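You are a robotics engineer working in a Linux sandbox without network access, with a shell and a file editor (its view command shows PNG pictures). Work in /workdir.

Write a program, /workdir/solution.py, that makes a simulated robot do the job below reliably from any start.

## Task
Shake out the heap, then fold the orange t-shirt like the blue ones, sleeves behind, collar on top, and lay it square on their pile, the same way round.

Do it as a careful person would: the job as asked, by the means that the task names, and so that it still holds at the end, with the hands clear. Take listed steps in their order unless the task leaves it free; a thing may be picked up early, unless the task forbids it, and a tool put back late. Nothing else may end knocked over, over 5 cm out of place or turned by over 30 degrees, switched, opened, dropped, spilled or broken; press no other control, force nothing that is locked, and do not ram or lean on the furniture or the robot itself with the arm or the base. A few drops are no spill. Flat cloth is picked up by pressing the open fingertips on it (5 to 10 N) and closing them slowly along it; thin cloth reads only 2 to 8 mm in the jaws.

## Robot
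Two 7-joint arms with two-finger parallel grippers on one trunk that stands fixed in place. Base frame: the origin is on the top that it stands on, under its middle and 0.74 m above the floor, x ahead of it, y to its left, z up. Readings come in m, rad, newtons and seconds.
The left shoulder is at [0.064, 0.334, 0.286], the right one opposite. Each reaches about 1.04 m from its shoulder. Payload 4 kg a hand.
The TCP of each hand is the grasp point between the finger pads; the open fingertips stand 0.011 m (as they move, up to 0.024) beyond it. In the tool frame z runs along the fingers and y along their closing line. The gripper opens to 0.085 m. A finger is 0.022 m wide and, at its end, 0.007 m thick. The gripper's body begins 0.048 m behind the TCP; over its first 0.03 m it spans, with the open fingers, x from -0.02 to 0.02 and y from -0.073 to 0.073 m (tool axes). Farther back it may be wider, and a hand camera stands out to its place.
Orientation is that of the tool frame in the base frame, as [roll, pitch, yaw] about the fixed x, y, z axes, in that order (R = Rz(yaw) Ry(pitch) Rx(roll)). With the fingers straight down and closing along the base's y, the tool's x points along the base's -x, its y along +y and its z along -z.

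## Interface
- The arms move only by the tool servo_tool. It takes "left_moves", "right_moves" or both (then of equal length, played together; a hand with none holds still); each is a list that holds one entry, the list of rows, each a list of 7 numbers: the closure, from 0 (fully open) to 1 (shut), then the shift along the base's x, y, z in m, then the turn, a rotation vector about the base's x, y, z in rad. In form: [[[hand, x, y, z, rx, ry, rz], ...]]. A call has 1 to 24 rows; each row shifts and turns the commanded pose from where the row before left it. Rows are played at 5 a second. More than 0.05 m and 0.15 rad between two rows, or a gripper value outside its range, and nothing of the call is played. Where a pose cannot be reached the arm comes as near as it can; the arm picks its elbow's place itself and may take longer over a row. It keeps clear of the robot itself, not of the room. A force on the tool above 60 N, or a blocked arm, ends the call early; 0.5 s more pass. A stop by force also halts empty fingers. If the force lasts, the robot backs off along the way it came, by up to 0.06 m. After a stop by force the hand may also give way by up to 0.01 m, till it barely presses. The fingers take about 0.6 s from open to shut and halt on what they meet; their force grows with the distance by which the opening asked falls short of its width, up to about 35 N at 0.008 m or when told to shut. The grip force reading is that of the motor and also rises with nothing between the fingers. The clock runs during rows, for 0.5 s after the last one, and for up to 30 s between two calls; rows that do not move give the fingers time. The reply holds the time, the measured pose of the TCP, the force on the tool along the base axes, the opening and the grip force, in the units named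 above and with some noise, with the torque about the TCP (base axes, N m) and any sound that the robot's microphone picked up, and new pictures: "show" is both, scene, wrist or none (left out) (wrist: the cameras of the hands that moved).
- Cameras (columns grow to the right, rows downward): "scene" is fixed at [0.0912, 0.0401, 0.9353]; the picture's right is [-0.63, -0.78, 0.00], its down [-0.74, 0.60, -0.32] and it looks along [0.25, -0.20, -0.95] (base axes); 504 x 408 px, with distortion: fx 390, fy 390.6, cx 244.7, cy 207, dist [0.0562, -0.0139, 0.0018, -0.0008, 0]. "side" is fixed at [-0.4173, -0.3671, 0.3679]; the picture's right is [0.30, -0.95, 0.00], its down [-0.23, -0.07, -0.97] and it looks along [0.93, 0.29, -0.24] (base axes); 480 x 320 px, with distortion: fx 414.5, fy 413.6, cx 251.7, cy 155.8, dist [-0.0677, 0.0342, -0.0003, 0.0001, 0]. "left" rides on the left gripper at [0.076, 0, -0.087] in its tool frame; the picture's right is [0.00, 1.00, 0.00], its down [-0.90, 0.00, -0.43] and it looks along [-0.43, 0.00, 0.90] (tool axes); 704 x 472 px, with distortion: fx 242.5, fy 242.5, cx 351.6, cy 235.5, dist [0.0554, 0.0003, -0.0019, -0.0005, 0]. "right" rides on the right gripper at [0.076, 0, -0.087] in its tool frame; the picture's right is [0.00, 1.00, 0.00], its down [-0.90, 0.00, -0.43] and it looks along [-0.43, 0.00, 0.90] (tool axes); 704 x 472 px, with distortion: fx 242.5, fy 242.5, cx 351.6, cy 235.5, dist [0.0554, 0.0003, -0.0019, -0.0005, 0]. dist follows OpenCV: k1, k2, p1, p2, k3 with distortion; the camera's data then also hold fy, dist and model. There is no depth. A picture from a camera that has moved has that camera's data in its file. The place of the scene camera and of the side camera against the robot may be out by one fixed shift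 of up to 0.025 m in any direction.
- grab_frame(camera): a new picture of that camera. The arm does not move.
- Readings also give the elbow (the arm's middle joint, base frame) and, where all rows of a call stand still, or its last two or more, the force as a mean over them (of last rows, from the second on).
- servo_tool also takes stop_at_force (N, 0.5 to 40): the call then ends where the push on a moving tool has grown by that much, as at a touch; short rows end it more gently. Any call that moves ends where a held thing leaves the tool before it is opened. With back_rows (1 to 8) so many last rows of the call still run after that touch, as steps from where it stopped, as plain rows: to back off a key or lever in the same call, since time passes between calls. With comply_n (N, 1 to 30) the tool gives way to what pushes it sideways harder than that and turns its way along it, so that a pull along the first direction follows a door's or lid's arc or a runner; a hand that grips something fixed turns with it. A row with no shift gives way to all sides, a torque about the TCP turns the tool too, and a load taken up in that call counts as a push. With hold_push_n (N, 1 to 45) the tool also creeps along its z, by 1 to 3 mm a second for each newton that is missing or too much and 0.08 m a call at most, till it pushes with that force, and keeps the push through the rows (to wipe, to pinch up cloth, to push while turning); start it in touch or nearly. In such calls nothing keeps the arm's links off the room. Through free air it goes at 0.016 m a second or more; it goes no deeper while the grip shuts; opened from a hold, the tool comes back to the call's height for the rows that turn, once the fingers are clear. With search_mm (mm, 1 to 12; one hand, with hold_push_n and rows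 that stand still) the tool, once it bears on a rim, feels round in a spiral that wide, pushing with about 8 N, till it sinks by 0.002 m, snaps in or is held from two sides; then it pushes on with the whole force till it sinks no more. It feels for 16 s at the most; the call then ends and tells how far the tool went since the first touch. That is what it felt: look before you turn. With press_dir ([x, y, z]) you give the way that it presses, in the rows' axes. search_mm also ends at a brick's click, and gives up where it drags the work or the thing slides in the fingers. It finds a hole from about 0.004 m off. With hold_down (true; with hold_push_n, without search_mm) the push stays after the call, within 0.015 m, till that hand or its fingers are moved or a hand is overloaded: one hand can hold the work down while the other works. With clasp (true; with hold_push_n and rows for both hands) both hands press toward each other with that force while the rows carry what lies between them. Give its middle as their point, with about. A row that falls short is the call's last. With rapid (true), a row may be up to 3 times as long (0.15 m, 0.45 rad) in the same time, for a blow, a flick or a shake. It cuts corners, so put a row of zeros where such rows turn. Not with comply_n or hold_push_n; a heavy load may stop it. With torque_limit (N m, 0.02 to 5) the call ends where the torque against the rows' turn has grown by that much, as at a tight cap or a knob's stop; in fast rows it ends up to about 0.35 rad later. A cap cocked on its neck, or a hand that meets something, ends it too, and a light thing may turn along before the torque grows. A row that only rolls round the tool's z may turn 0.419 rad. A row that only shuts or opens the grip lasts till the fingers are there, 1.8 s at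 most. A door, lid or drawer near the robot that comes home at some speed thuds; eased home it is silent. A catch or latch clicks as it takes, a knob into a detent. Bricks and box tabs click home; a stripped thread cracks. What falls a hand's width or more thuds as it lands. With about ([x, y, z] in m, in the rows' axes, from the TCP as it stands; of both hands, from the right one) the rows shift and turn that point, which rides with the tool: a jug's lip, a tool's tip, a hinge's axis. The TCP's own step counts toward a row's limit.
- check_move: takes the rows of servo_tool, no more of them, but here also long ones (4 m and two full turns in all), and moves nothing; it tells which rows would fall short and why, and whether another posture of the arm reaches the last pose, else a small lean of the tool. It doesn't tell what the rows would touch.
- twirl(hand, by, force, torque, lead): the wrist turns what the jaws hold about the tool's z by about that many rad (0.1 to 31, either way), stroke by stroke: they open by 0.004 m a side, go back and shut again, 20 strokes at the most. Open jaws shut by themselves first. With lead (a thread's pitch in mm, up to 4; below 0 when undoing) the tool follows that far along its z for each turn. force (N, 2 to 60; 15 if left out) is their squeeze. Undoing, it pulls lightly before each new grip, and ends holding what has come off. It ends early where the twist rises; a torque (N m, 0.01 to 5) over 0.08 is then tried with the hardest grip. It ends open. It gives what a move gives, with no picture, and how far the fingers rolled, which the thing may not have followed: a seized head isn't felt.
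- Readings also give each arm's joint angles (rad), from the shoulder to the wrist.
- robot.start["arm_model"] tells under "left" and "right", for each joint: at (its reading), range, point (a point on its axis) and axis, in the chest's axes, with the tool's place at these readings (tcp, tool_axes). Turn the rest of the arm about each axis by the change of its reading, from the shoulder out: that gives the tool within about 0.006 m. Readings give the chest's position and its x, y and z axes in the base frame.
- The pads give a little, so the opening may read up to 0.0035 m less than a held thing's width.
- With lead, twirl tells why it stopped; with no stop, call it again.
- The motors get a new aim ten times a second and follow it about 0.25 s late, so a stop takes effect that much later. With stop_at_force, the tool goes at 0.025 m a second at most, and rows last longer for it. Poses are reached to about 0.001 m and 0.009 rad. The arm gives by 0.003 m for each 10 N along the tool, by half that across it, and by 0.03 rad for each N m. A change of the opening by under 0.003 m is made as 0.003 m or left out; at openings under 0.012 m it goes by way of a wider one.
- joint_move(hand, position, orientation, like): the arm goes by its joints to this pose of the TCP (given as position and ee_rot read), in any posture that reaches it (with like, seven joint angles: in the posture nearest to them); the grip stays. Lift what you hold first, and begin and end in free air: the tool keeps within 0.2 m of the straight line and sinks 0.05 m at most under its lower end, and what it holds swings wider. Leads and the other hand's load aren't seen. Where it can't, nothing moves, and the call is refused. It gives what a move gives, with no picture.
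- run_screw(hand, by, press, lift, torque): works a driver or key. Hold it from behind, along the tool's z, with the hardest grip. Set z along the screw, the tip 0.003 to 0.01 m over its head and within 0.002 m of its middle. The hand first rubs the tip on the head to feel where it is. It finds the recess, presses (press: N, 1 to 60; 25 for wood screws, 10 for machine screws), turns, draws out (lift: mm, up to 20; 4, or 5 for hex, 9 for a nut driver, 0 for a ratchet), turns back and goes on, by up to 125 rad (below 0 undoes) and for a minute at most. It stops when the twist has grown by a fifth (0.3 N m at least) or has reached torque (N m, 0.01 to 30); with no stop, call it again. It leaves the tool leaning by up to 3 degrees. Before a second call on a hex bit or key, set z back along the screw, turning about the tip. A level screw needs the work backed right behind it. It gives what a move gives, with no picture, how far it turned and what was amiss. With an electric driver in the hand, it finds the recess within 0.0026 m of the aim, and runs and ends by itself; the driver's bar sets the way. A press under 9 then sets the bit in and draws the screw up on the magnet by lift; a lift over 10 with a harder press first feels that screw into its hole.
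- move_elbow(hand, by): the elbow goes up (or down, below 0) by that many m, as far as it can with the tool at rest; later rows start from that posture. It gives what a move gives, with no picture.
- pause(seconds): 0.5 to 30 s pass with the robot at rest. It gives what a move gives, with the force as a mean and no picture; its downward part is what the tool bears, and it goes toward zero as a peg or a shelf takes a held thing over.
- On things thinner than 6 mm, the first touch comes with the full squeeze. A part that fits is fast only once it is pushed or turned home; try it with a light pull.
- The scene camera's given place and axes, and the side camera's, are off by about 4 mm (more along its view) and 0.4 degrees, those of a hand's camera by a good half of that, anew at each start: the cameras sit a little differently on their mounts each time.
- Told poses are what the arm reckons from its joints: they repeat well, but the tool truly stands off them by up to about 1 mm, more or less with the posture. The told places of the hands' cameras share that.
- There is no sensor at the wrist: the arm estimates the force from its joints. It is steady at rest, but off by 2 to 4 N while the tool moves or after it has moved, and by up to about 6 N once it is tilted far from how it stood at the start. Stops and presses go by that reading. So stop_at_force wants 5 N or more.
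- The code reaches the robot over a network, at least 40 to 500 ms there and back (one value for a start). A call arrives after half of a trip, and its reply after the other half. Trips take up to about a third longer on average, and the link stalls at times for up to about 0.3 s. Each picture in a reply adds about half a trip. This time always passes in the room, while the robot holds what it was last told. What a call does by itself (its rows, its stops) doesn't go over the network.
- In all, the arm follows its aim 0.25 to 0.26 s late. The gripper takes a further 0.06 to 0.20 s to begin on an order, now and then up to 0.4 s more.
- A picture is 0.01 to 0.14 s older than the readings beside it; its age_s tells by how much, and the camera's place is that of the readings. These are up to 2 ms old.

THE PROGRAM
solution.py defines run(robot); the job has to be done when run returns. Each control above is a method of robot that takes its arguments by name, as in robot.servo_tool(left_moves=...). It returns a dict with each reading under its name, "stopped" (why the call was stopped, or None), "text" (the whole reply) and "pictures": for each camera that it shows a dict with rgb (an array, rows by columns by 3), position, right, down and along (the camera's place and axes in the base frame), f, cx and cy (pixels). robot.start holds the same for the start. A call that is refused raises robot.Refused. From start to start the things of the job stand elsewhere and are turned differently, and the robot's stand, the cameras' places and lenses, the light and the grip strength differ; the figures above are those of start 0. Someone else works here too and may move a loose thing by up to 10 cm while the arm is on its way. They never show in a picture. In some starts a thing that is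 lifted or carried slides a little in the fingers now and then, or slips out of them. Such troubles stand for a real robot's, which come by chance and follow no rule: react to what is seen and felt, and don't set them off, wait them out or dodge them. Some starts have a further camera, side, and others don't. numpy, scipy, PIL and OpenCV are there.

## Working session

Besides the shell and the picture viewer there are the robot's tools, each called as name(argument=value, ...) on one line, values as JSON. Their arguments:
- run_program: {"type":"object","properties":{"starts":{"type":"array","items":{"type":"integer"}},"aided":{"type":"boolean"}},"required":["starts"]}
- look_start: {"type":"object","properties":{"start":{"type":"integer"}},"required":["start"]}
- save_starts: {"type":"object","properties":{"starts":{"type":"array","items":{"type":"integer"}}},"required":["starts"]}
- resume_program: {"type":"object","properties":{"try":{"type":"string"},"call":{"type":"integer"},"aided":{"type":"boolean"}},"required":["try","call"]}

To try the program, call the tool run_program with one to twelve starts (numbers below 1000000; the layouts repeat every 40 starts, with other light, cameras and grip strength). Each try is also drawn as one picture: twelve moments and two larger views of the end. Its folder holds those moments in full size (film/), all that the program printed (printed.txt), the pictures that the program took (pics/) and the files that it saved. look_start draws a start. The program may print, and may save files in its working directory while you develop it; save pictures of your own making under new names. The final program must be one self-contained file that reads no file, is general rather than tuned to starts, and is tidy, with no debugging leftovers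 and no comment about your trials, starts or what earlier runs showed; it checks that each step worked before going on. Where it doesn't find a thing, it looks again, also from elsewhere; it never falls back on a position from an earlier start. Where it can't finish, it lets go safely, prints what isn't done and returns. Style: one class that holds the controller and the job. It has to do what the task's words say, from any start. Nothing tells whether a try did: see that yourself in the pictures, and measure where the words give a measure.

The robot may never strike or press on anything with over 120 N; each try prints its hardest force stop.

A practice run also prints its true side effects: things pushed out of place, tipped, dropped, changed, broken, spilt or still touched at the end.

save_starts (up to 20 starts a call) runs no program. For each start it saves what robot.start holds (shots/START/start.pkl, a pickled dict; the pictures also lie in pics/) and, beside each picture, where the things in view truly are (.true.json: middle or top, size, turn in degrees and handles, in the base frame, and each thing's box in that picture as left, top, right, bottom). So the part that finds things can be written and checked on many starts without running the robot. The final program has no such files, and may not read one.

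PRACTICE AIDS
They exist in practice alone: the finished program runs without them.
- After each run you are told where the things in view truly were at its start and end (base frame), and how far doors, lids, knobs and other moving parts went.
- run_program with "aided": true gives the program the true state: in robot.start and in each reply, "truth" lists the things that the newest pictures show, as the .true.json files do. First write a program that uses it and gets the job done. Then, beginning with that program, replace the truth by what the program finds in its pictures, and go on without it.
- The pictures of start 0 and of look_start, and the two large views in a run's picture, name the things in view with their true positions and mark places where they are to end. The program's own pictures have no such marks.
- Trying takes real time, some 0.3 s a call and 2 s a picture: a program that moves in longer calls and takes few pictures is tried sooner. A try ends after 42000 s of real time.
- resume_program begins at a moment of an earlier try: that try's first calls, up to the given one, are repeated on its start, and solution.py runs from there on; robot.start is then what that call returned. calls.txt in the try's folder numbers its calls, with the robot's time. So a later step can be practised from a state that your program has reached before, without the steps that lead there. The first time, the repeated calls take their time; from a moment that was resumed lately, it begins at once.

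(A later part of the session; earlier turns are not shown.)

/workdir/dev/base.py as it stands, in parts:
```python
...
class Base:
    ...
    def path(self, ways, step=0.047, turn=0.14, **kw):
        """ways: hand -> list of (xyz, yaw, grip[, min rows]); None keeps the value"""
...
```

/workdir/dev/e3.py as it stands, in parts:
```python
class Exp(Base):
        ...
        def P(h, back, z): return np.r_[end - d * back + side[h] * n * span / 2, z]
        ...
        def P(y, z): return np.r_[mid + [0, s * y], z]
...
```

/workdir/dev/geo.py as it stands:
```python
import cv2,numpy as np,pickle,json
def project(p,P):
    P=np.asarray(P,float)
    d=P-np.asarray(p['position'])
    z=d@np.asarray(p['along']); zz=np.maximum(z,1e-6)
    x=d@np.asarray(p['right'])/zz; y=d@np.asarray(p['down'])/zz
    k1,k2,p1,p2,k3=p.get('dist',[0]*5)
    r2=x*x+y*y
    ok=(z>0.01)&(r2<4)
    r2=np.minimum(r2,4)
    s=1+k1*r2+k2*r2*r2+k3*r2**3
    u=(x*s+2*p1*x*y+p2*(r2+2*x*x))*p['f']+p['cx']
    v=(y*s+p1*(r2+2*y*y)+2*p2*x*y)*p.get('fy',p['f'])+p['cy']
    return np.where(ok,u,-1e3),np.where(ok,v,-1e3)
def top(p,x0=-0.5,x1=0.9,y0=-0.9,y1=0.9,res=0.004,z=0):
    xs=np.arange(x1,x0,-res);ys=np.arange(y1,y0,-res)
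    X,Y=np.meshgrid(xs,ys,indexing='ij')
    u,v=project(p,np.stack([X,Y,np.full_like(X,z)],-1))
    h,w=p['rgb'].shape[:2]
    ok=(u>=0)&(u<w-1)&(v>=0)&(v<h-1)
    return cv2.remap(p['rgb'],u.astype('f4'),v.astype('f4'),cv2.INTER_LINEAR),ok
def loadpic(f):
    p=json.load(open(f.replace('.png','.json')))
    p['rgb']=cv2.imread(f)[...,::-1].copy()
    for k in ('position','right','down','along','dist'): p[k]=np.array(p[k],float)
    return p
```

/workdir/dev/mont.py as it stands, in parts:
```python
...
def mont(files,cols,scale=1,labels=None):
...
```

View /workdir/v/a.png

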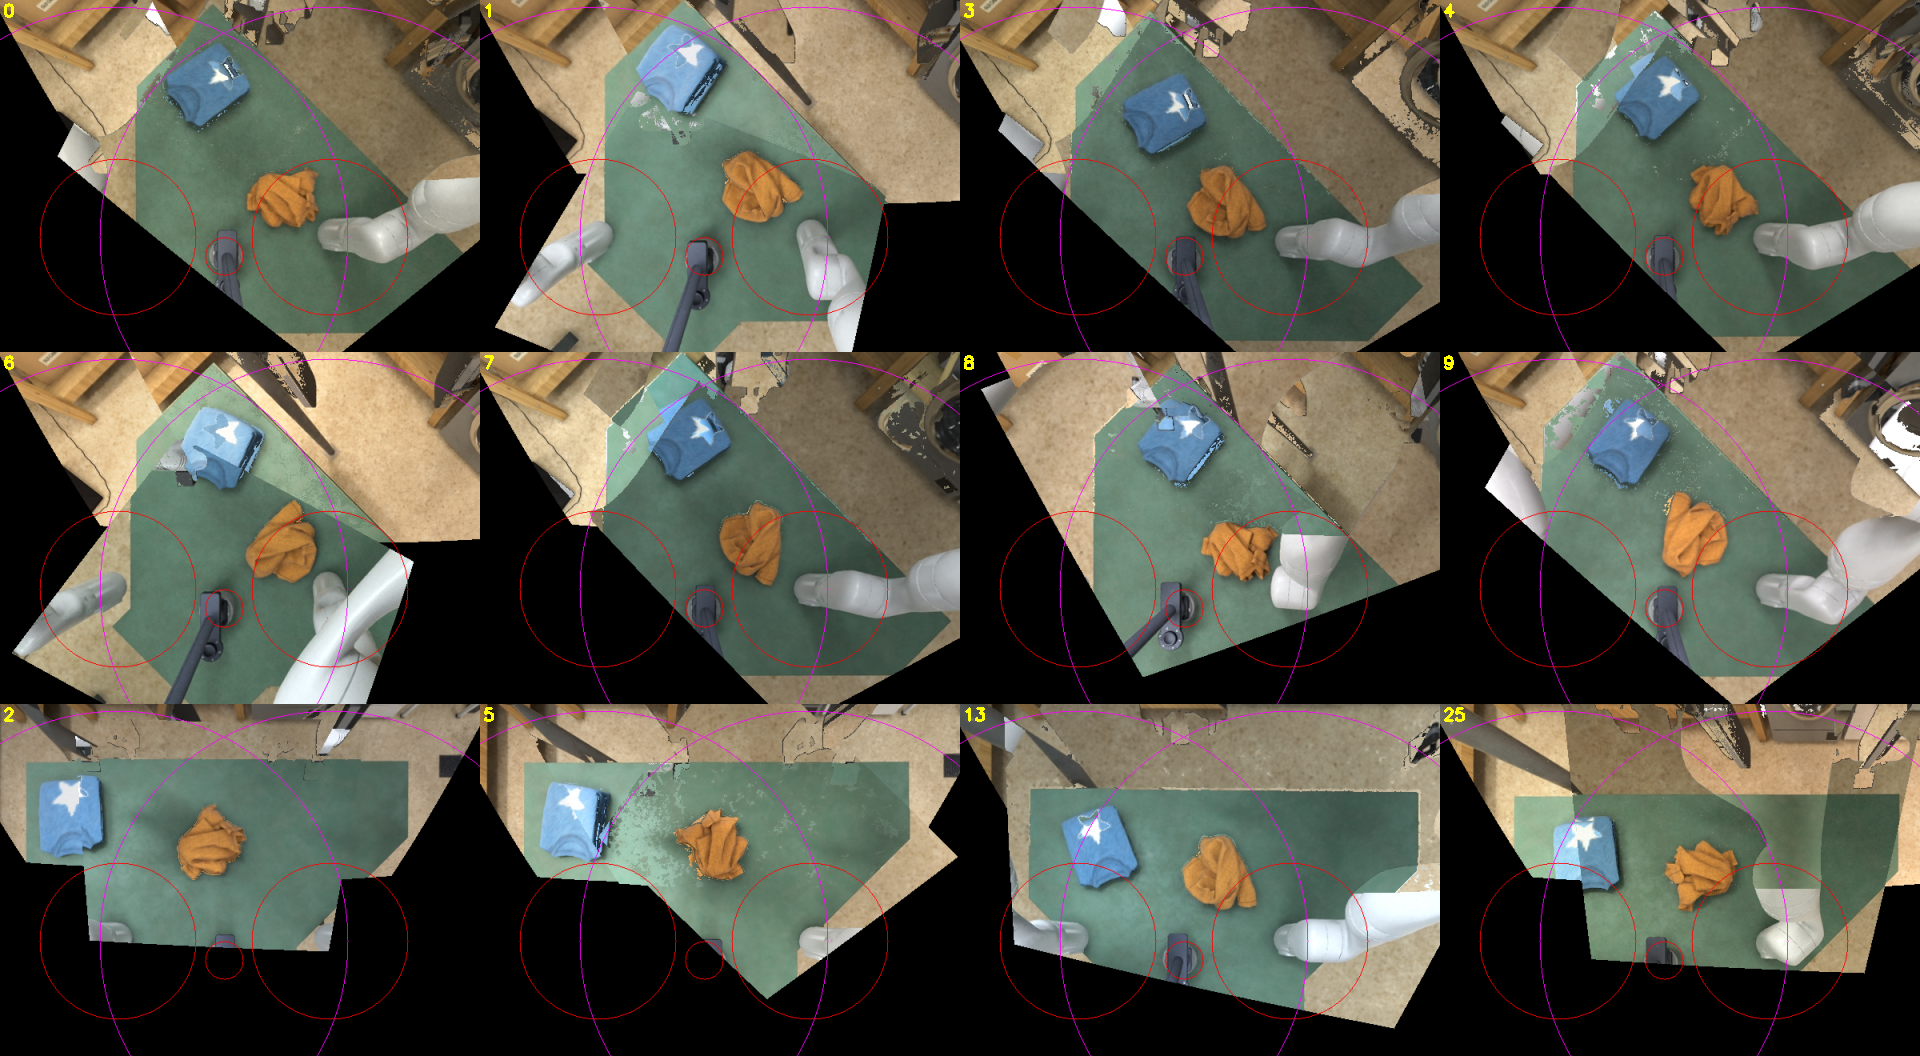

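```bash
cd /workdir; cat > dev/t3.py <<'E'
import sys; sys.path.insert(0,'dev')
from geo import *; from mont import *
import pickle,json,glob
out={}
for s in range(40):
    st=pickle.load(open(f'shots/{s}/start.pkl','rb'))
    things={}
    for f in glob.glob(f'shots/{s}/pics/*.true.json'):
        for t in json.load(open(f))['things']:
            k='o' if 'orange' in t['name'] else ('top' if t['centre'][2]>.02 else 'bot'); things[k]=t
    straight=s in (2,5,10,13,17,24,25,30,32,33,34)
    n=np.array([1,0.]) if straight else np.array([1,-1])/2**.5
    ev=[]
    for c in ('left','right','scene'):
        p=st['pictures'][c]; im,ok=top(p,-0.3,0.8,-0.8,0.7,0.0025)
        hsv=cv2.cvtColor(im,cv2.COLOR_RGB2HSV); g=ok&(hsv[...,0]>50)&(hsv[...,0]<90)&(hsv[...,1]>40)&(hsv[...,2]>40)
        g=cv2.morphologyEx(g.astype('u1'),cv2.MORPH_OPEN,np.ones((7,7)))>0
        i,j=np.nonzero(g); P=np.c_[0.8-i*.0025,0.7-j*.0025]
        ev.append(np.percentile(P@n,99.9) if len(P)>500 else np.nan)
    t=things['top']; c=np.array(t['centre'][:2]); a=np.radians(t['yaw']); ex=np.array([np.cos(a),np.sin(a)]); ey=np.array([-ex[1],ex[0]])
    d=-c; q=np.array([abs(d@ex)-.0945,abs(d@ey)-.1145]); gap=np.linalg.norm(np.maximum(q,0))
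    out[s]=dict(straight=straight,edge=ev,pile=c,yaw=t['yaw'],heap=things['o']['centre'][:2],size=t['size'],bot=things.get('bot'))
    print(s,'S' if straight else 'T',np.round(ev,3),c,t['yaw'],'gap',round(gap,3),'pile uv',np.round([c@n,c@[-n[1],n[0]]],3),'heap uv',np.round([np.dot(things['o']['centre'][:2],n),np.dot(things['o']['centre'][:2],[-n[1],n[0]])],3),'side' in st['pictures'])
pickle.dump(out,open('dev/lay.pkl','wb'))
ims=[cv2.imread(f) for f in ('runs/005_start32/pics/062_right.png','runs/005_start32/pics/057_side.png','shots/0/pics/000_side.png','shots/3/pics/000_right.png')]
cv2.imwrite('v/a.png',mont(ims,2))
E
python3 dev/t3.py
```

```text
0 T [0.518 0.521 0.53 ] [0.504 0.055] 34.0 gap 0.374 pile uv [0.317 0.395] heap uv [ 0.25  -0.008] True
1 T [0.514 0.523 0.525] [0.559 0.057] 53.0 gap 0.414 pile uv [0.355 0.436] heap uv [0.269 0.025] True
2 S [0.615 0.62  0.63 ] [0.437 0.457] 91.0 gap 0.485 pile uv [0.437 0.457] heap uv [0.349 0.042] True
3 T [0.468 0.474 0.461] [0.438 0.062] 27.0 gap 0.325 pile uv [0.266 0.354] heap uv [0.213 0.023] True
4 T [0.52  0.525 0.509] [0.482 0.015] 40.0 gap 0.339 pile uv [0.33  0.351] heap uv [0.256 0.   ] True
5 S [0.615 0.618 0.618] [0.425 0.386] 82.0 gap 0.429 pile uv [0.425 0.386] heap uv [ 0.355 -0.02 ] True
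6 T [0.513 0.518 0.483] [ 0.479 -0.007] 64.0 gap 0.337 pile uv [0.344 0.334] heap uv [ 0.276 -0.003] True
7 T [0.52  0.523 0.516] [0.509 0.046] 32.0 gap 0.38 pile uv [0.327 0.392] heap uv [0.252 0.025] True
8 T [0.514 0.525 0.521] [0.497 0.   ] 50.0 gap 0.349 pile uv [0.351 0.351] heap uv [ 0.25  -0.006] True
9 T [0.467 0.474 0.47 ] [0.498 0.109] 53.0 gap 0.364 pile uv [0.275 0.429] heap uv [0.22  0.104] True
10 S [0.612 0.615 0.62 ] [0.445 0.266] 87.0 gap 0.371 pile uv [0.445 0.266] heap uv [ 0.367 -0.068] True
11 T [0.514 0.518 0.504] [0.48  0.025] 56.0 gap 0.332 pile uv [0.322 0.357] heap uv [0.264 0.006] True
12 T [0.518 0.52  0.53 ] [ 0.449 -0.006] 50.0 gap 0.301 pile uv [0.322 0.313] heap uv [ 0.248 -0.022] TrueTraceback (most recent call last):
  File "/workdir/dev/t3.py", line 20, in <module>
    t=things['top']; c=np.array(t['centre'][:2]); a=np.radians(t['yaw']); ex=np.array([np.cos(a),np.sin(a)]); ey=np.array([-ex[1],ex[0]])
      ~~~~~~^^^^^^^
KeyError: 'top'
```

View /workdir/v/a.png

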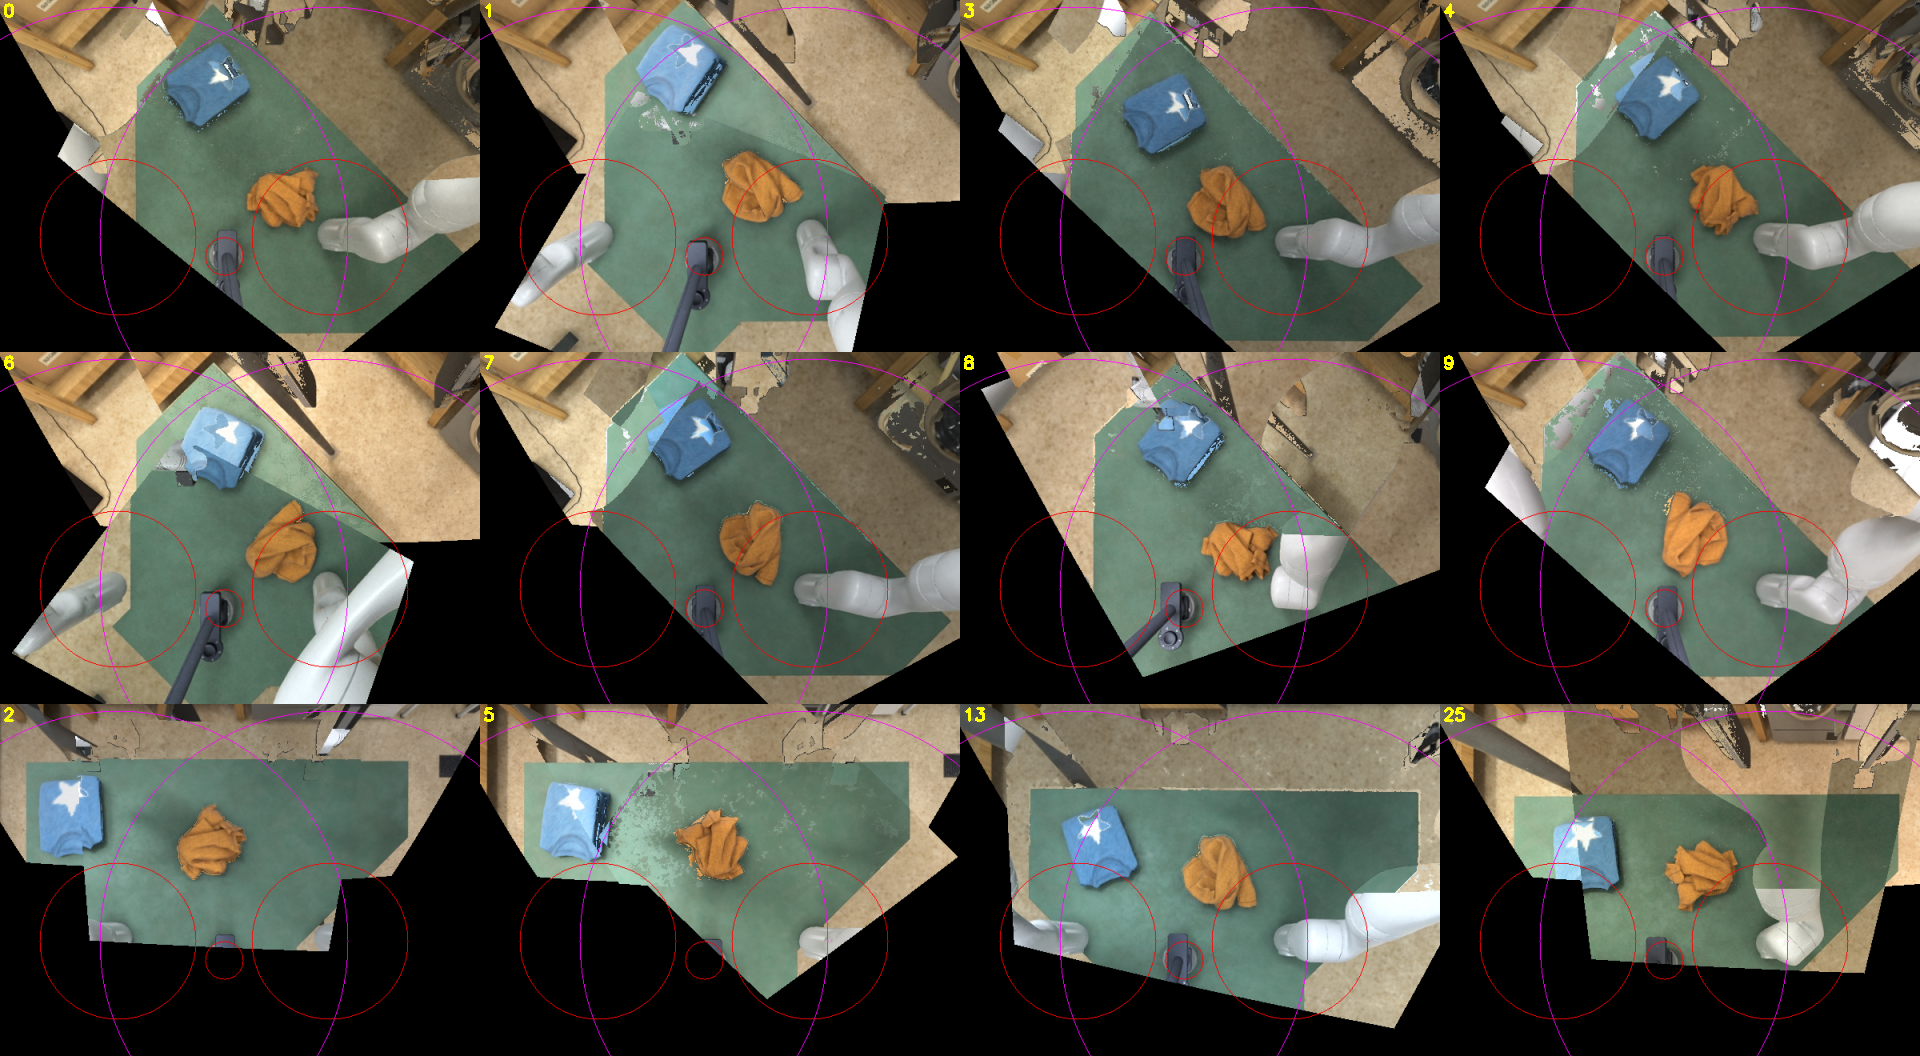

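```bash
cd /workdir; sed -i "s/t=things\['top'\]/t=things.get('top') or things.get('bot') or dict(centre=[.39,.28],yaw=108,size=0)/" dev/t3.py; python3 dev/t3.py | tail -28
```

```text
12 T [0.518 0.52  0.53 ] [ 0.449 -0.006] 50.0 gap 0.301 pile uv [0.322 0.313] heap uv [ 0.248 -0.022] True
13 S [0.518 0.518 0.535] [0.39 0.28] 108 gap 0.347 pile uv [0.39 0.28] heap uv [ 0.248 -0.122] True
14 T [0.518 0.518 0.525] [0.513 0.063] 42.0 gap 0.376 pile uv [0.318 0.407] heap uv [ 0.271 -0.011] True
15 T [0.417 0.426 0.407] [0.445 0.095] 46.0 gap 0.316 pile uv [0.247 0.382] heap uv [0.17  0.036] True
16 T [0.467 0.472 0.461] [0.506 0.071] 54.0 gap 0.363 pile uv [0.308 0.408] heap uv [ 0.194 -0.004] True
17 S [0.622 0.612 0.615] [0.435 0.353] 92.0 gap 0.412 pile uv [0.435 0.353] heap uv [0.369 0.035] True
18 T [0.513 0.516 0.523] [ 0.457 -0.018] 36.0 gap 0.314 pile uv [0.336 0.31 ] heap uv [ 0.267 -0.002] True
19 T [0.468 0.468 0.467] [0.446 0.06 ] 26.0 gap 0.334 pile uv [0.273 0.358] heap uv [ 0.199 -0.011] True
20 T [0.468 0.47  0.483] [0.441 0.029] 54.0 gap 0.293 pile uv [0.291 0.332] heap uv [ 0.22  -0.013] True
21 T [0.467 0.474 0.474] [0.456 0.047] 35.0 gap 0.325 pile uv [0.289 0.356] heap uv [0.226 0.037] True
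22 T [0.514 0.52  0.516] [0.47  0.018] 71.0 gap 0.333 pile uv [0.32  0.345] heap uv [ 0.271 -0.009] True
23 T [0.467 0.481 0.481] [0.491 0.072] 54.0 gap 0.349 pile uv [0.296 0.398] heap uv [0.213 0.023] True
24 S [0.612 0.615 0.62 ] [0.436 0.283] 103.0 gap 0.383 pile uv [0.436 0.283] heap uv [ 0.349 -0.047] True
25 S [0.51  0.493 0.515] [0.39 0.28] 108 gap 0.347 pile uv [0.39 0.28] heap uv [ 0.269 -0.116] True
26 T [0.518 0.529 0.523] [0.503 0.052] 39.0 gap 0.367 pile uv [0.319 0.392] heap uv [ 0.271 -0.008] True
27 T [0.518 0.523 0.521] [0.553 0.068] 55.0 gap 0.409 pile uv [0.343 0.439] heap uv [0.252 0.033] True
28 T [0.521 0.527 0.525] [0.545 0.025] 46.0 gap 0.399 pile uv [0.368 0.403] heap uv [ 0.25  -0.023] True
29 T [0.419 0.428 0.408] [0.412 0.053] 56.0 gap 0.267 pile uv [0.254 0.329] heap uv [ 0.164 -0.049] True
30 S [0.612 0.612 0.61 ] [0.426 0.311] 74.0 gap 0.384 pile uv [0.426 0.311] heap uv [ 0.362 -0.07 ] True
31 T [0.513 0.52  0.516] [0.545 0.073] 30.0 gap 0.425 pile uv [0.334 0.437] heap uv [0.264 0.05 ] True
32 S [0.612 0.608 0.552] [0.427 0.242] 84.0 gap 0.343 pile uv [0.427 0.242] heap uv [ 0.371 -0.108] True
33 S [0.615 0.612 0.62 ] [0.423 0.319] 99.0 gap 0.385 pile uv [0.423 0.319] heap uv [ 0.364 -0.07 ] True
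34 S [0.565 0.565 0.548] [0.369 0.449] 65.0 gap 0.469 pile uv [0.369 0.449] heap uv [0.299 0.089] True
35 T [0.468 0.47  0.474] [0.505 0.098] 60.0 gap 0.366 pile uv [0.288 0.426] heap uv [0.202 0.033] True
36 T [0.514 0.529 0.5  ] [ 0.449 -0.011] 42.0 gap 0.302 pile uv [0.325 0.31 ] heap uv [ 0.254 -0.001] True
37 T [0.518 0.516 0.511] [0.472 0.017] 31.0 gap 0.339 pile uv [0.322 0.346] heap uv [ 0.25  -0.006] True
38 T [0.516 0.516 0.52 ] [0.504 0.032] 30.0 gap 0.374 pile uv [0.334 0.379] heap uv [0.27  0.044] True
39 T [0.419 0.414 0.412] [0.476 0.147] 53.0 gap 0.357 pile uv [0.233 0.441] heap uv [0.169 0.076] True
```

View /workdir/v/a.png

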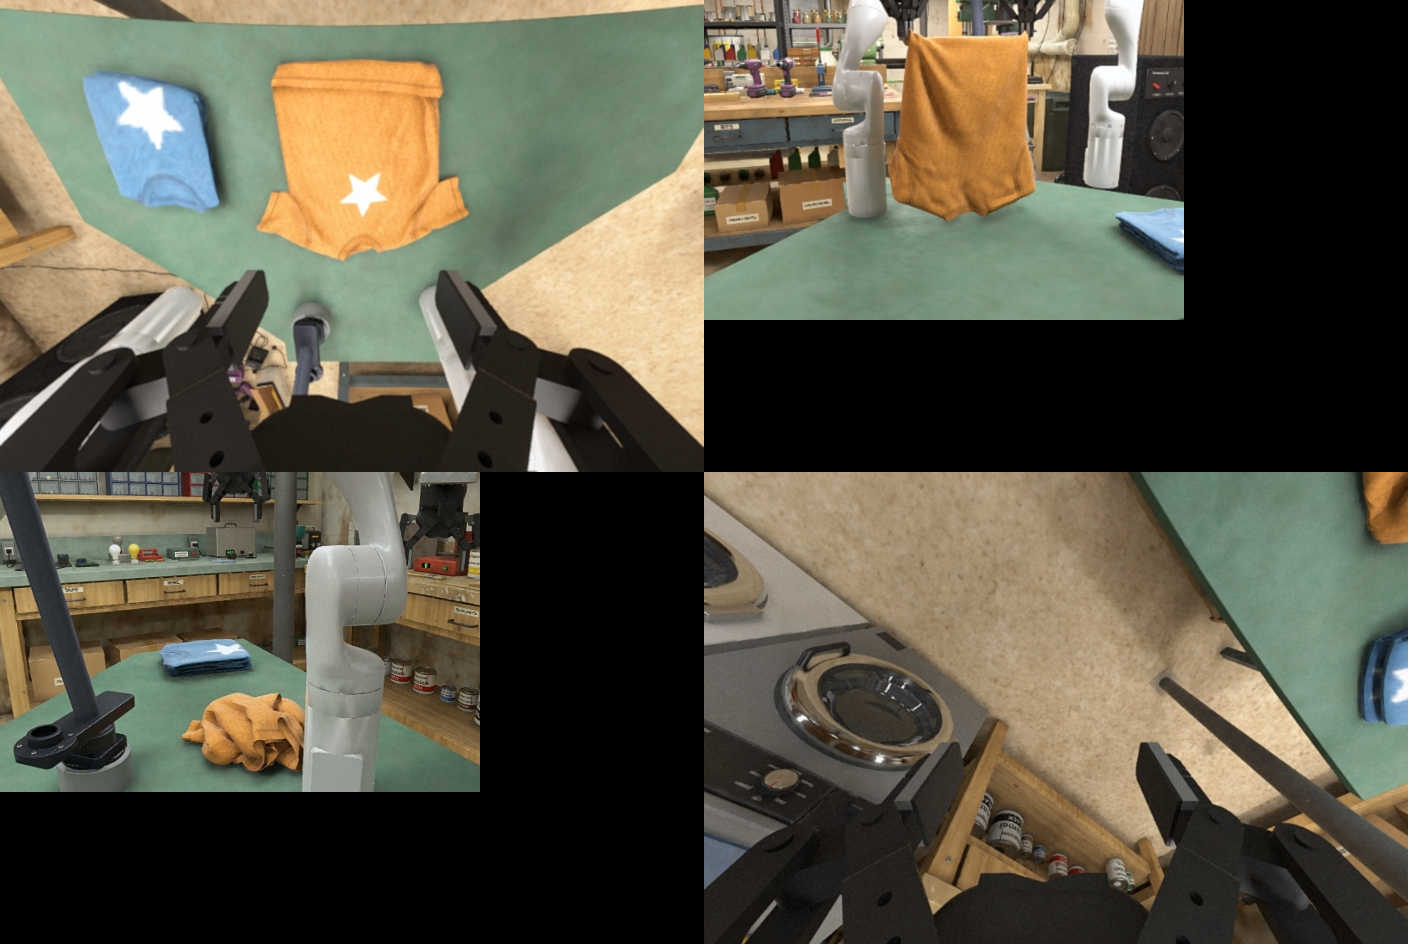

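```bash
cd /workdir; cat > dev/t4.py <<'E'
import sys; sys.path.insert(0,'dev')
from geo import *; from mont import *
import pickle
ims=[];lb=[]
for s in (0,1,3,6,13,29):
    st=pickle.load(open(f'shots/{s}/start.pkl','rb'))
    for c in ('side','scene'):
        p=st['pictures'][c]; im=cv2.resize(p['rgb'][...,::-1],None,fx=1,fy=1).copy()
        def line(a,b,col):
            u,v=project(p,np.linspace(a,b,30))
            for i in range(29):
                if u[i]>-500 and u[i+1]>-500: cv2.line(im,(int(u[i]),int(v[i])),(int(u[i+1]),int(v[i+1])),col,1)
        for x,col in ((0,(0,0,255)),(-.1,(0,255,0)),(.1,(255,0,0))): line([x,0,0],[x,0,.5],col)
        for z in (0,.1,.2,.3,.4,.5): line([-.1,0,z],[.1,0,z],(0,255,255))
        ims.append(im);lb.append(s)
cv2.imwrite('v/a.png',mont(ims,4,0.95,lb))
def ray(p,u,v):
    x=cv2.undistortPoints(np.array([[[u,v]]],float),np.array([[p['f'],0,p['cx']],[0,p['fy'],p['cy']],[0,0,1]]),np.array(p['dist']))[0,0]
    return np.array(p['position']),np.array(p['along'])+x[0]*np.array(p['right'])+x[1]*np.array(p['down'])
p=pickle.load(open('shots/3/start.pkl','rb'))['pictures']['right']
o,d=ray(p,1163-704,682-472); print(o+d*(-0.74-o[2])/d[2])
E
python3 dev/t4.py
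```

```text
[ 0.74586658 -0.03648835 -0.74      ]
```

View /workdir/v/a.png

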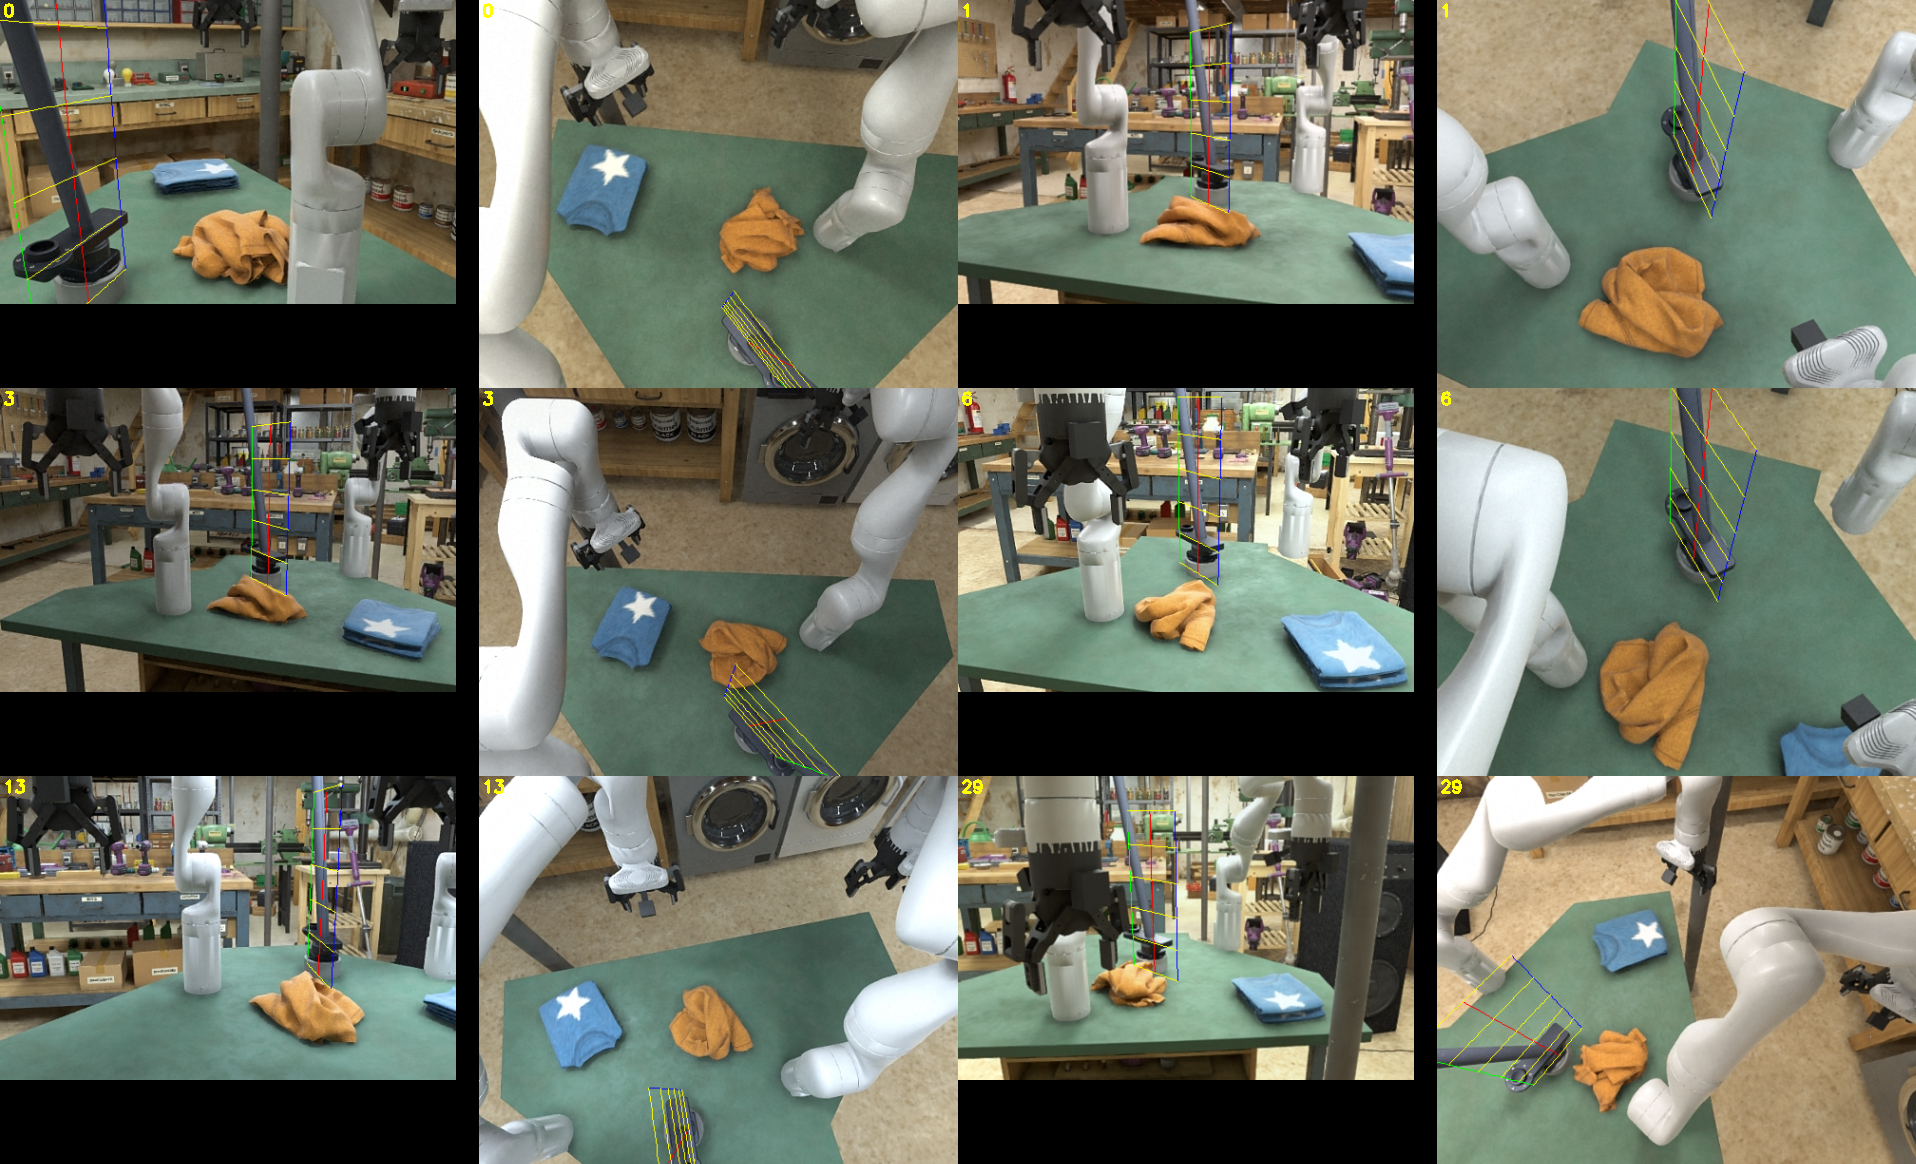

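```bash
cd /workdir
grep -h -E "SHORT|stopped" runs/005*/log.txt | cut -c1-200 | sort | uniq -c | sort -rn | head -40
python3 - <<'E'
import pickle,numpy as np
np.set_printoptions(precision=2,suppress=True,linewidth=200)
H=pickle.load(open('runs/005_start32/hist.pkl','rb'))
for rows,kw,r in H[::2]:
    print(r['t'],*[ (np.array(r[h+'_position']),np.array(r[h+'_joint angles'])) for h in ('left','right')])
st=pickle.load(open('shots/0/start.pkl','rb')); print(st['arm_model']['right'])
E
```

```text
      5   stopped: stopped in row 1 (left hand): the arm was blocked (hand on the other arm); the commanded pose is now the measured one
      3   stopped: stopped in row 3 (left hand): the arm was blocked (hand on the other arm); the commanded pose is now the measured one
      2   stopped: stopped in row 4 (left hand): the arm was blocked; the commanded pose is now the measured one
      1   stopped: stopped in row 5 (right hand): the force on the tool passed its limit at 79 N (the readings are from after the stop) (hand on the other arm); the commanded pose is now the measured one
      1   stopped: stopped in row 5 (right hand): the force on the tool passed its limit at 63 N (the readings are from after the stop) (hand on the other arm); the commanded pose is now the measured one
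      1   stopped: stopped in row 5 (left hand): the force on the tool passed its limit at 61 N (the readings are from after the stop) (hand on the other arm); the commanded pose is now the measured one
      1   stopped: stopped in row 4 (right hand): the arm was blocked; the commanded pose is now the measured one
      1   stopped: stopped in row 4 (left hand): the force on the tool passed its limit at 66 N (the readings are from after the stop) (hand on the other arm); the commanded pose is now the measured one
      1   stopped: stopped in row 21 (left hand): the force on the tool passed its limit at 87 N (the readings are from after the stop); the commanded pose is now the measured one
      1   stopped: stopped in row 18 (right hand): the force on the tool passed its limit at 74 N (the readings are from after the stop); the commanded pose is now the measured one
      1   stopped: stopped in row 17 (left hand): the force on the tool passed its limit at 78 N (the readings are from after the stop); the commanded pose is now the measured one
      1   SHORT right [0.533 0.024 0.12 ] [0.5225 0.0028 0.1737] [0.461, 0.73, -0.274, 1.255, 0.164, 1.157, 0.143]
      1   SHORT right [0.533 0.024 0.026] [0.5225 0.0029 0.1733] [0.452, 0.726, -0.278, 1.265, 0.157, 1.143, 0.15]
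      1   SHORT right [0.533 0.024 0.026] [ 5.303e-01 -1.000e-04  1.418e-01] [0.428, 0.763, -0.286, 1.306, 0.168, 1.056, 0.195]
      1   SHORT right [0.513 0.063 0.12 ] [0.5015 0.0253 0.176 ] [0.665, 0.686, 0.03, 1.299, -0.075, 1.121, 0.091]
      1   SHORT right [0.513 0.063 0.026] [0.5073 0.0215 0.1192] [0.62, 0.73, -0.01, 1.422, -0.08, 0.911, 0.192]
      1   SHORT right [0.513 0.063 0.026] [0.5001 0.0265 0.1751] [0.654, 0.677, 0.017, 1.321, -0.084, 1.093, 0.108]
      1   SHORT right [0.497 0.017 0.12 ] [ 0.4736 -0.0415  0.2694] [3.063, -0.948, 1.576, 1.358, 0.96, 1.686, -0.435]
      1   SHORT right [0.497 0.017 0.026] [ 0.4766 -0.0382  0.2482] [3.061, -0.902, 1.707, 1.395, 0.89, 1.562, -0.309]
      1   SHORT right [0.36  0.139 0.54 ] [0.4019 0.1725 0.304 ] [0.77, 1.023, -1.025, 0.403, 0.752, 1.969, 1.309]
      1   SHORT right [ 0.545 -0.22   0.1  ] [ 0.5434 -0.2255  0.098 ] [2.794, -0.867, 2.213, 1.646, 0.801, 1.065, -0.295]
      1   SHORT right [ 0.545 -0.192  0.1  ] [ 0.2635 -0.1567  0.364 ] [0.009, -0.122, -0.648, 1.763, -0.014, 1.471, 0.819]
      1   SHORT right [ 0.545 -0.13   0.1  ] [ 0.2905 -0.0812  0.305 ] [0.201, 0.168, -0.731, 1.73, 0.12, 1.319, 0.651]
      1   SHORT right [ 0.506 -0.164  0.12 ] [ 0.502  -0.1527  0.1658] [0.003, 0.595, -0.541, 1.618, 0.293, 1.004, 0.88]
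      1   SHORT right [ 0.506 -0.164  0.026] [ 0.5055 -0.1493  0.1458] [-0.028, 0.637, -0.562, 1.635, 0.295, 0.944, 0.935]
      1   SHORT right [ 0.492 -0.243  0.12 ] [ 0.489  -0.2295  0.1628] [-0.108, 0.511, -0.435, 1.738, 0.194, 0.937, 1.011]
      1   SHORT right [ 0.492 -0.243  0.026] [ 0.4911 -0.2305  0.1368] [-0.124, 0.56, -0.442, 1.766, 0.209, 0.867, 1.038]
      1   SHORT right [ 0.483 -0.224  0.12 ] [ 0.49   -0.2415  0.1209] [0.222, 0.534, 0.079, 1.801, -0.119, 0.82, 0.972]
      1   SHORT right [ 0.483 -0.224  0.026] [ 0.4887 -0.2395  0.1215] [-0.579, 1.234, -1.618, 1.772, 1.178, 1.489, -0.134]
      1   SHORT right [ 0.483 -0.224  0.026] [ 0.4865 -0.2329  0.0298] [-0.524, 1.344, -1.456, 1.855, 1.365, 1.368, -0.278]
      1   SHORT right [ 0.42 -0.32  0.3 ] [ 0.3817 -0.3758  0.3205] [-0.253, 0.054, -0.115, 1.761, 0.007, 1.33, 0.138]
      1   SHORT right [ 0.415 -0.07   0.42 ] [ 0.299  -0.0999  0.3823] [0.155, 0.079, -0.768, 1.566, 0.166, 1.527, 0.264]
      1   SHORT right [ 0.413 -0.004  0.12 ] [ 0.4217 -0.0156  0.1316] [0.091, 0.796, -0.977, 1.676, 0.693, 1.007, -0.3]
      1   SHORT right [ 0.413 -0.004  0.026] [ 0.4243 -0.0226  0.0958] [0.101, 0.833, -0.916, 1.723, 0.73, 0.915, -0.311]
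      1   SHORT right [ 0.413 -0.004  0.026] [ 0.4228 -0.0152  0.1311] [0.068, 0.798, -0.988, 1.686, 0.686, 0.983, -0.283]
      1   SHORT right [ 0.407 -0.283  0.12 ] [ 0.3974 -0.2814  0.1259] [0.698, 0.375, 0.735, 2.19, -0.45, 0.661, -1.009]
      1   SHORT right [ 0.407 -0.283  0.026] [ 0.3967 -0.2906  0.1215] [0.635, 0.374, 0.714, 2.21, -0.494, 0.639, -0.949]
      1   SHORT right [ 0.402 -0.173  0.026] [ 0.4072 -0.1776  0.069 ] [0.543, 0.552, 0.251, 2.047, -0.34, 0.604, 0.764]
      1   SHORT right [ 0.402 -0.173  0.026] [ 0.4067 -0.1784  0.0296] [0.527, 0.632, 0.201, 2.098, -0.365, 0.44, 0.777]
      1   SHORT right [ 0.36  -0.171  0.05 ] [ 0.3375 -0.0195  0.0292] [0.286, 1.138, -1.021, 1.578, 0.817, 1.297, 0.946]
19.7 (array([0.33, 0.42, 0.35]), array([-0.19, -0.06,  0.13,  1.78,  0.01,  1.43,  0.31])) (array([ 0.43, -0.11,  0.42]), array([ 0.25,  0.32, -0.43,  1.14,  0.13,  1.71, -0.65]))
24.0 (array([0.33, 0.42, 0.35]), array([-0.19, -0.06,  0.13,  1.78,  0.01,  1.43,  0.32])) (array([ 0.47, -0.13,  0.12]), array([ 0.19,  0.59, -0.38,  1.76,  0.28,  0.85, -0.63]))
38.4 (array([0.33, 0.42, 0.35]), array([-0.19, -0.06,  0.13,  1.78,  0.01,  1.43,  0.32])) (array([ 0.36, -0.01,  0.52]), array([ 0.56,  0.33, -0.48,  0.8 ,  0.18,  1.93, -0.87]))
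46.8 (array([0.42, 0.14, 0.3 ]), array([ 0.29,  0.26, -0.26,  1.59,  0.07,  1.3 , -0.55])) (array([ 0.36, -0.32,  0.05]), array([-0.15,  0.51, -0.24,  2.31,  0.35,  0.35, -0.32]))
59.9 (array([0.39, 0.06, 0.03]), array([ 0.28,  0.79, -0.58,  1.92,  0.71,  0.65,  0.54])) (array([ 0.36, -0.32,  0.05]), array([-0.15,  0.51, -0.24,  2.31,  0.35,  0.35, -0.32]))
65.7 (array([0.22, 0.09, 0.32]), array([-0.02, -0.03, -0.96,  1.83, -0.02,  1.33,  0.84])) (array([ 0.22, -0.31,  0.32]), array([-0.31, -0.37, -0.26,  2.08, -0.09,  1.42,  0.23]))
74.5 (array([0.33, 0.42, 0.35]), array([-0.67, -0.06, -0.32,  1.78, -0.02,  1.42,  0.35])) (array([ 0.44, -0.11,  0.42]), array([ 0.27,  0.33, -0.41,  1.13,  0.13,  1.71, -0.64]))
80.5 (array([ 0.23, -0.03,  0.12]), array([ 0.6 ,  0.58, -0.75,  1.93,  0.53,  0.84, -1.04])) (array([ 0.48, -0.3 ,  0.12]), array([-0.06,  0.5 , -0.19,  1.87,  0.13,  0.78, -0.78]))
90.9 (array([0.22, 0.09, 0.38]), array([-0.35, -0.12, -1.15,  1.67, -0.12,  1.53,  0.55])) (array([ 0.22, -0.31,  0.38]), array([-0.15, -0.38, -0.14,  1.91, -0.06,  1.61, -1.31]))
99.0 (array([0.54, 0.09, 0.1 ]), array([ 0.06,  0.89, -0.76,  1.44,  0.66,  1.07,  0.39])) (array([ 0.55, -0.31,  0.1 ]), array([-0.05,  0.66, -0.14,  1.67,  0.12,  0.83, -1.46]))
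103.3 (array([0.33, 0.42, 0.35]), array([-0.93, -0.06, -0.55,  1.76, -0.04,  1.43,  0.39])) (array([ 0.45, -0.11,  0.42]), array([ 0.19,  0.38, -0.55,  1.08,  0.2 ,  1.73, -0.68]))
118.4 (array([ 0.3 , -0.04,  0.03]), array([ 0.56,  0.83, -0.66,  1.88,  0.77,  0.7 , -1.07])) (array([ 0.32, -0.3 ,  0.03]), array([-0.05,  0.55, -0.19,  2.45,  0.59,  0.17, -0.04]))
125.3 (array([0.15, 0.03, 0.42]), array([ 0.21,  0.07, -1.14,  1.47,  0.07,  1.65, -0.64])) (array([ 0.15, -0.24,  0.42]), array([-0.41, -0.57, -0.39,  1.8 , -0.21,  1.86,  0.58]))
135.2 (array([0.33, 0.42, 0.35]), array([-1.06, -0.07, -0.68,  1.77, -0.04,  1.42,  0.4 ])) (array([ 0.42, -0.11,  0.42]), array([ 0.12,  0.32, -0.65,  1.18,  0.2 ,  1.71, -0.73]))
{'at': [0.47141, 0.32358, 1.1006, 1.72247, -0.30107, 1.2795, -2.44503], 'range': [[-3.05433, 3.05433], [-2.19911, 2.19911], [-3.05433, 3.05433], [0.03491, 2.53073], [-3.05433, 3.05433], [-2.04204, 2.04204], [-3.05433, 3.05433]], 'point': [[0.06, -0.33, -0.1283], [0.0624, -0.3348, 0.0], [0.1249, -0.3101, 0.1995], [0.1881, -0.2747, 0.3971], [0.3449, -0.3977, 0.3358], [0.4229, -0.4626, 0.3055], [0.4233, -0.4626, 0.1381]], 'axis': [[0.0, 0.0, 1.0], [-0.4541, 0.8909, 0.0], [-0.2834, -0.1444, -0.9481], [0.5473, 0.7874, -0.2835], [-0.7356, 0.6142, 0.2857], [0.6411, 0.7675, 0.0007], [-0.0017, 0.0005, 1.0]], 'slides': [False, False, False, False, False, False, False], 'tcp': [0.4235, -0.4626, -0.004], 'tool_axes': [[-1.0, -0.0007, -0.0017], [-0.0007, 1.0, -0.0005], [0.0017, -0.0005, -1.0]]}
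```

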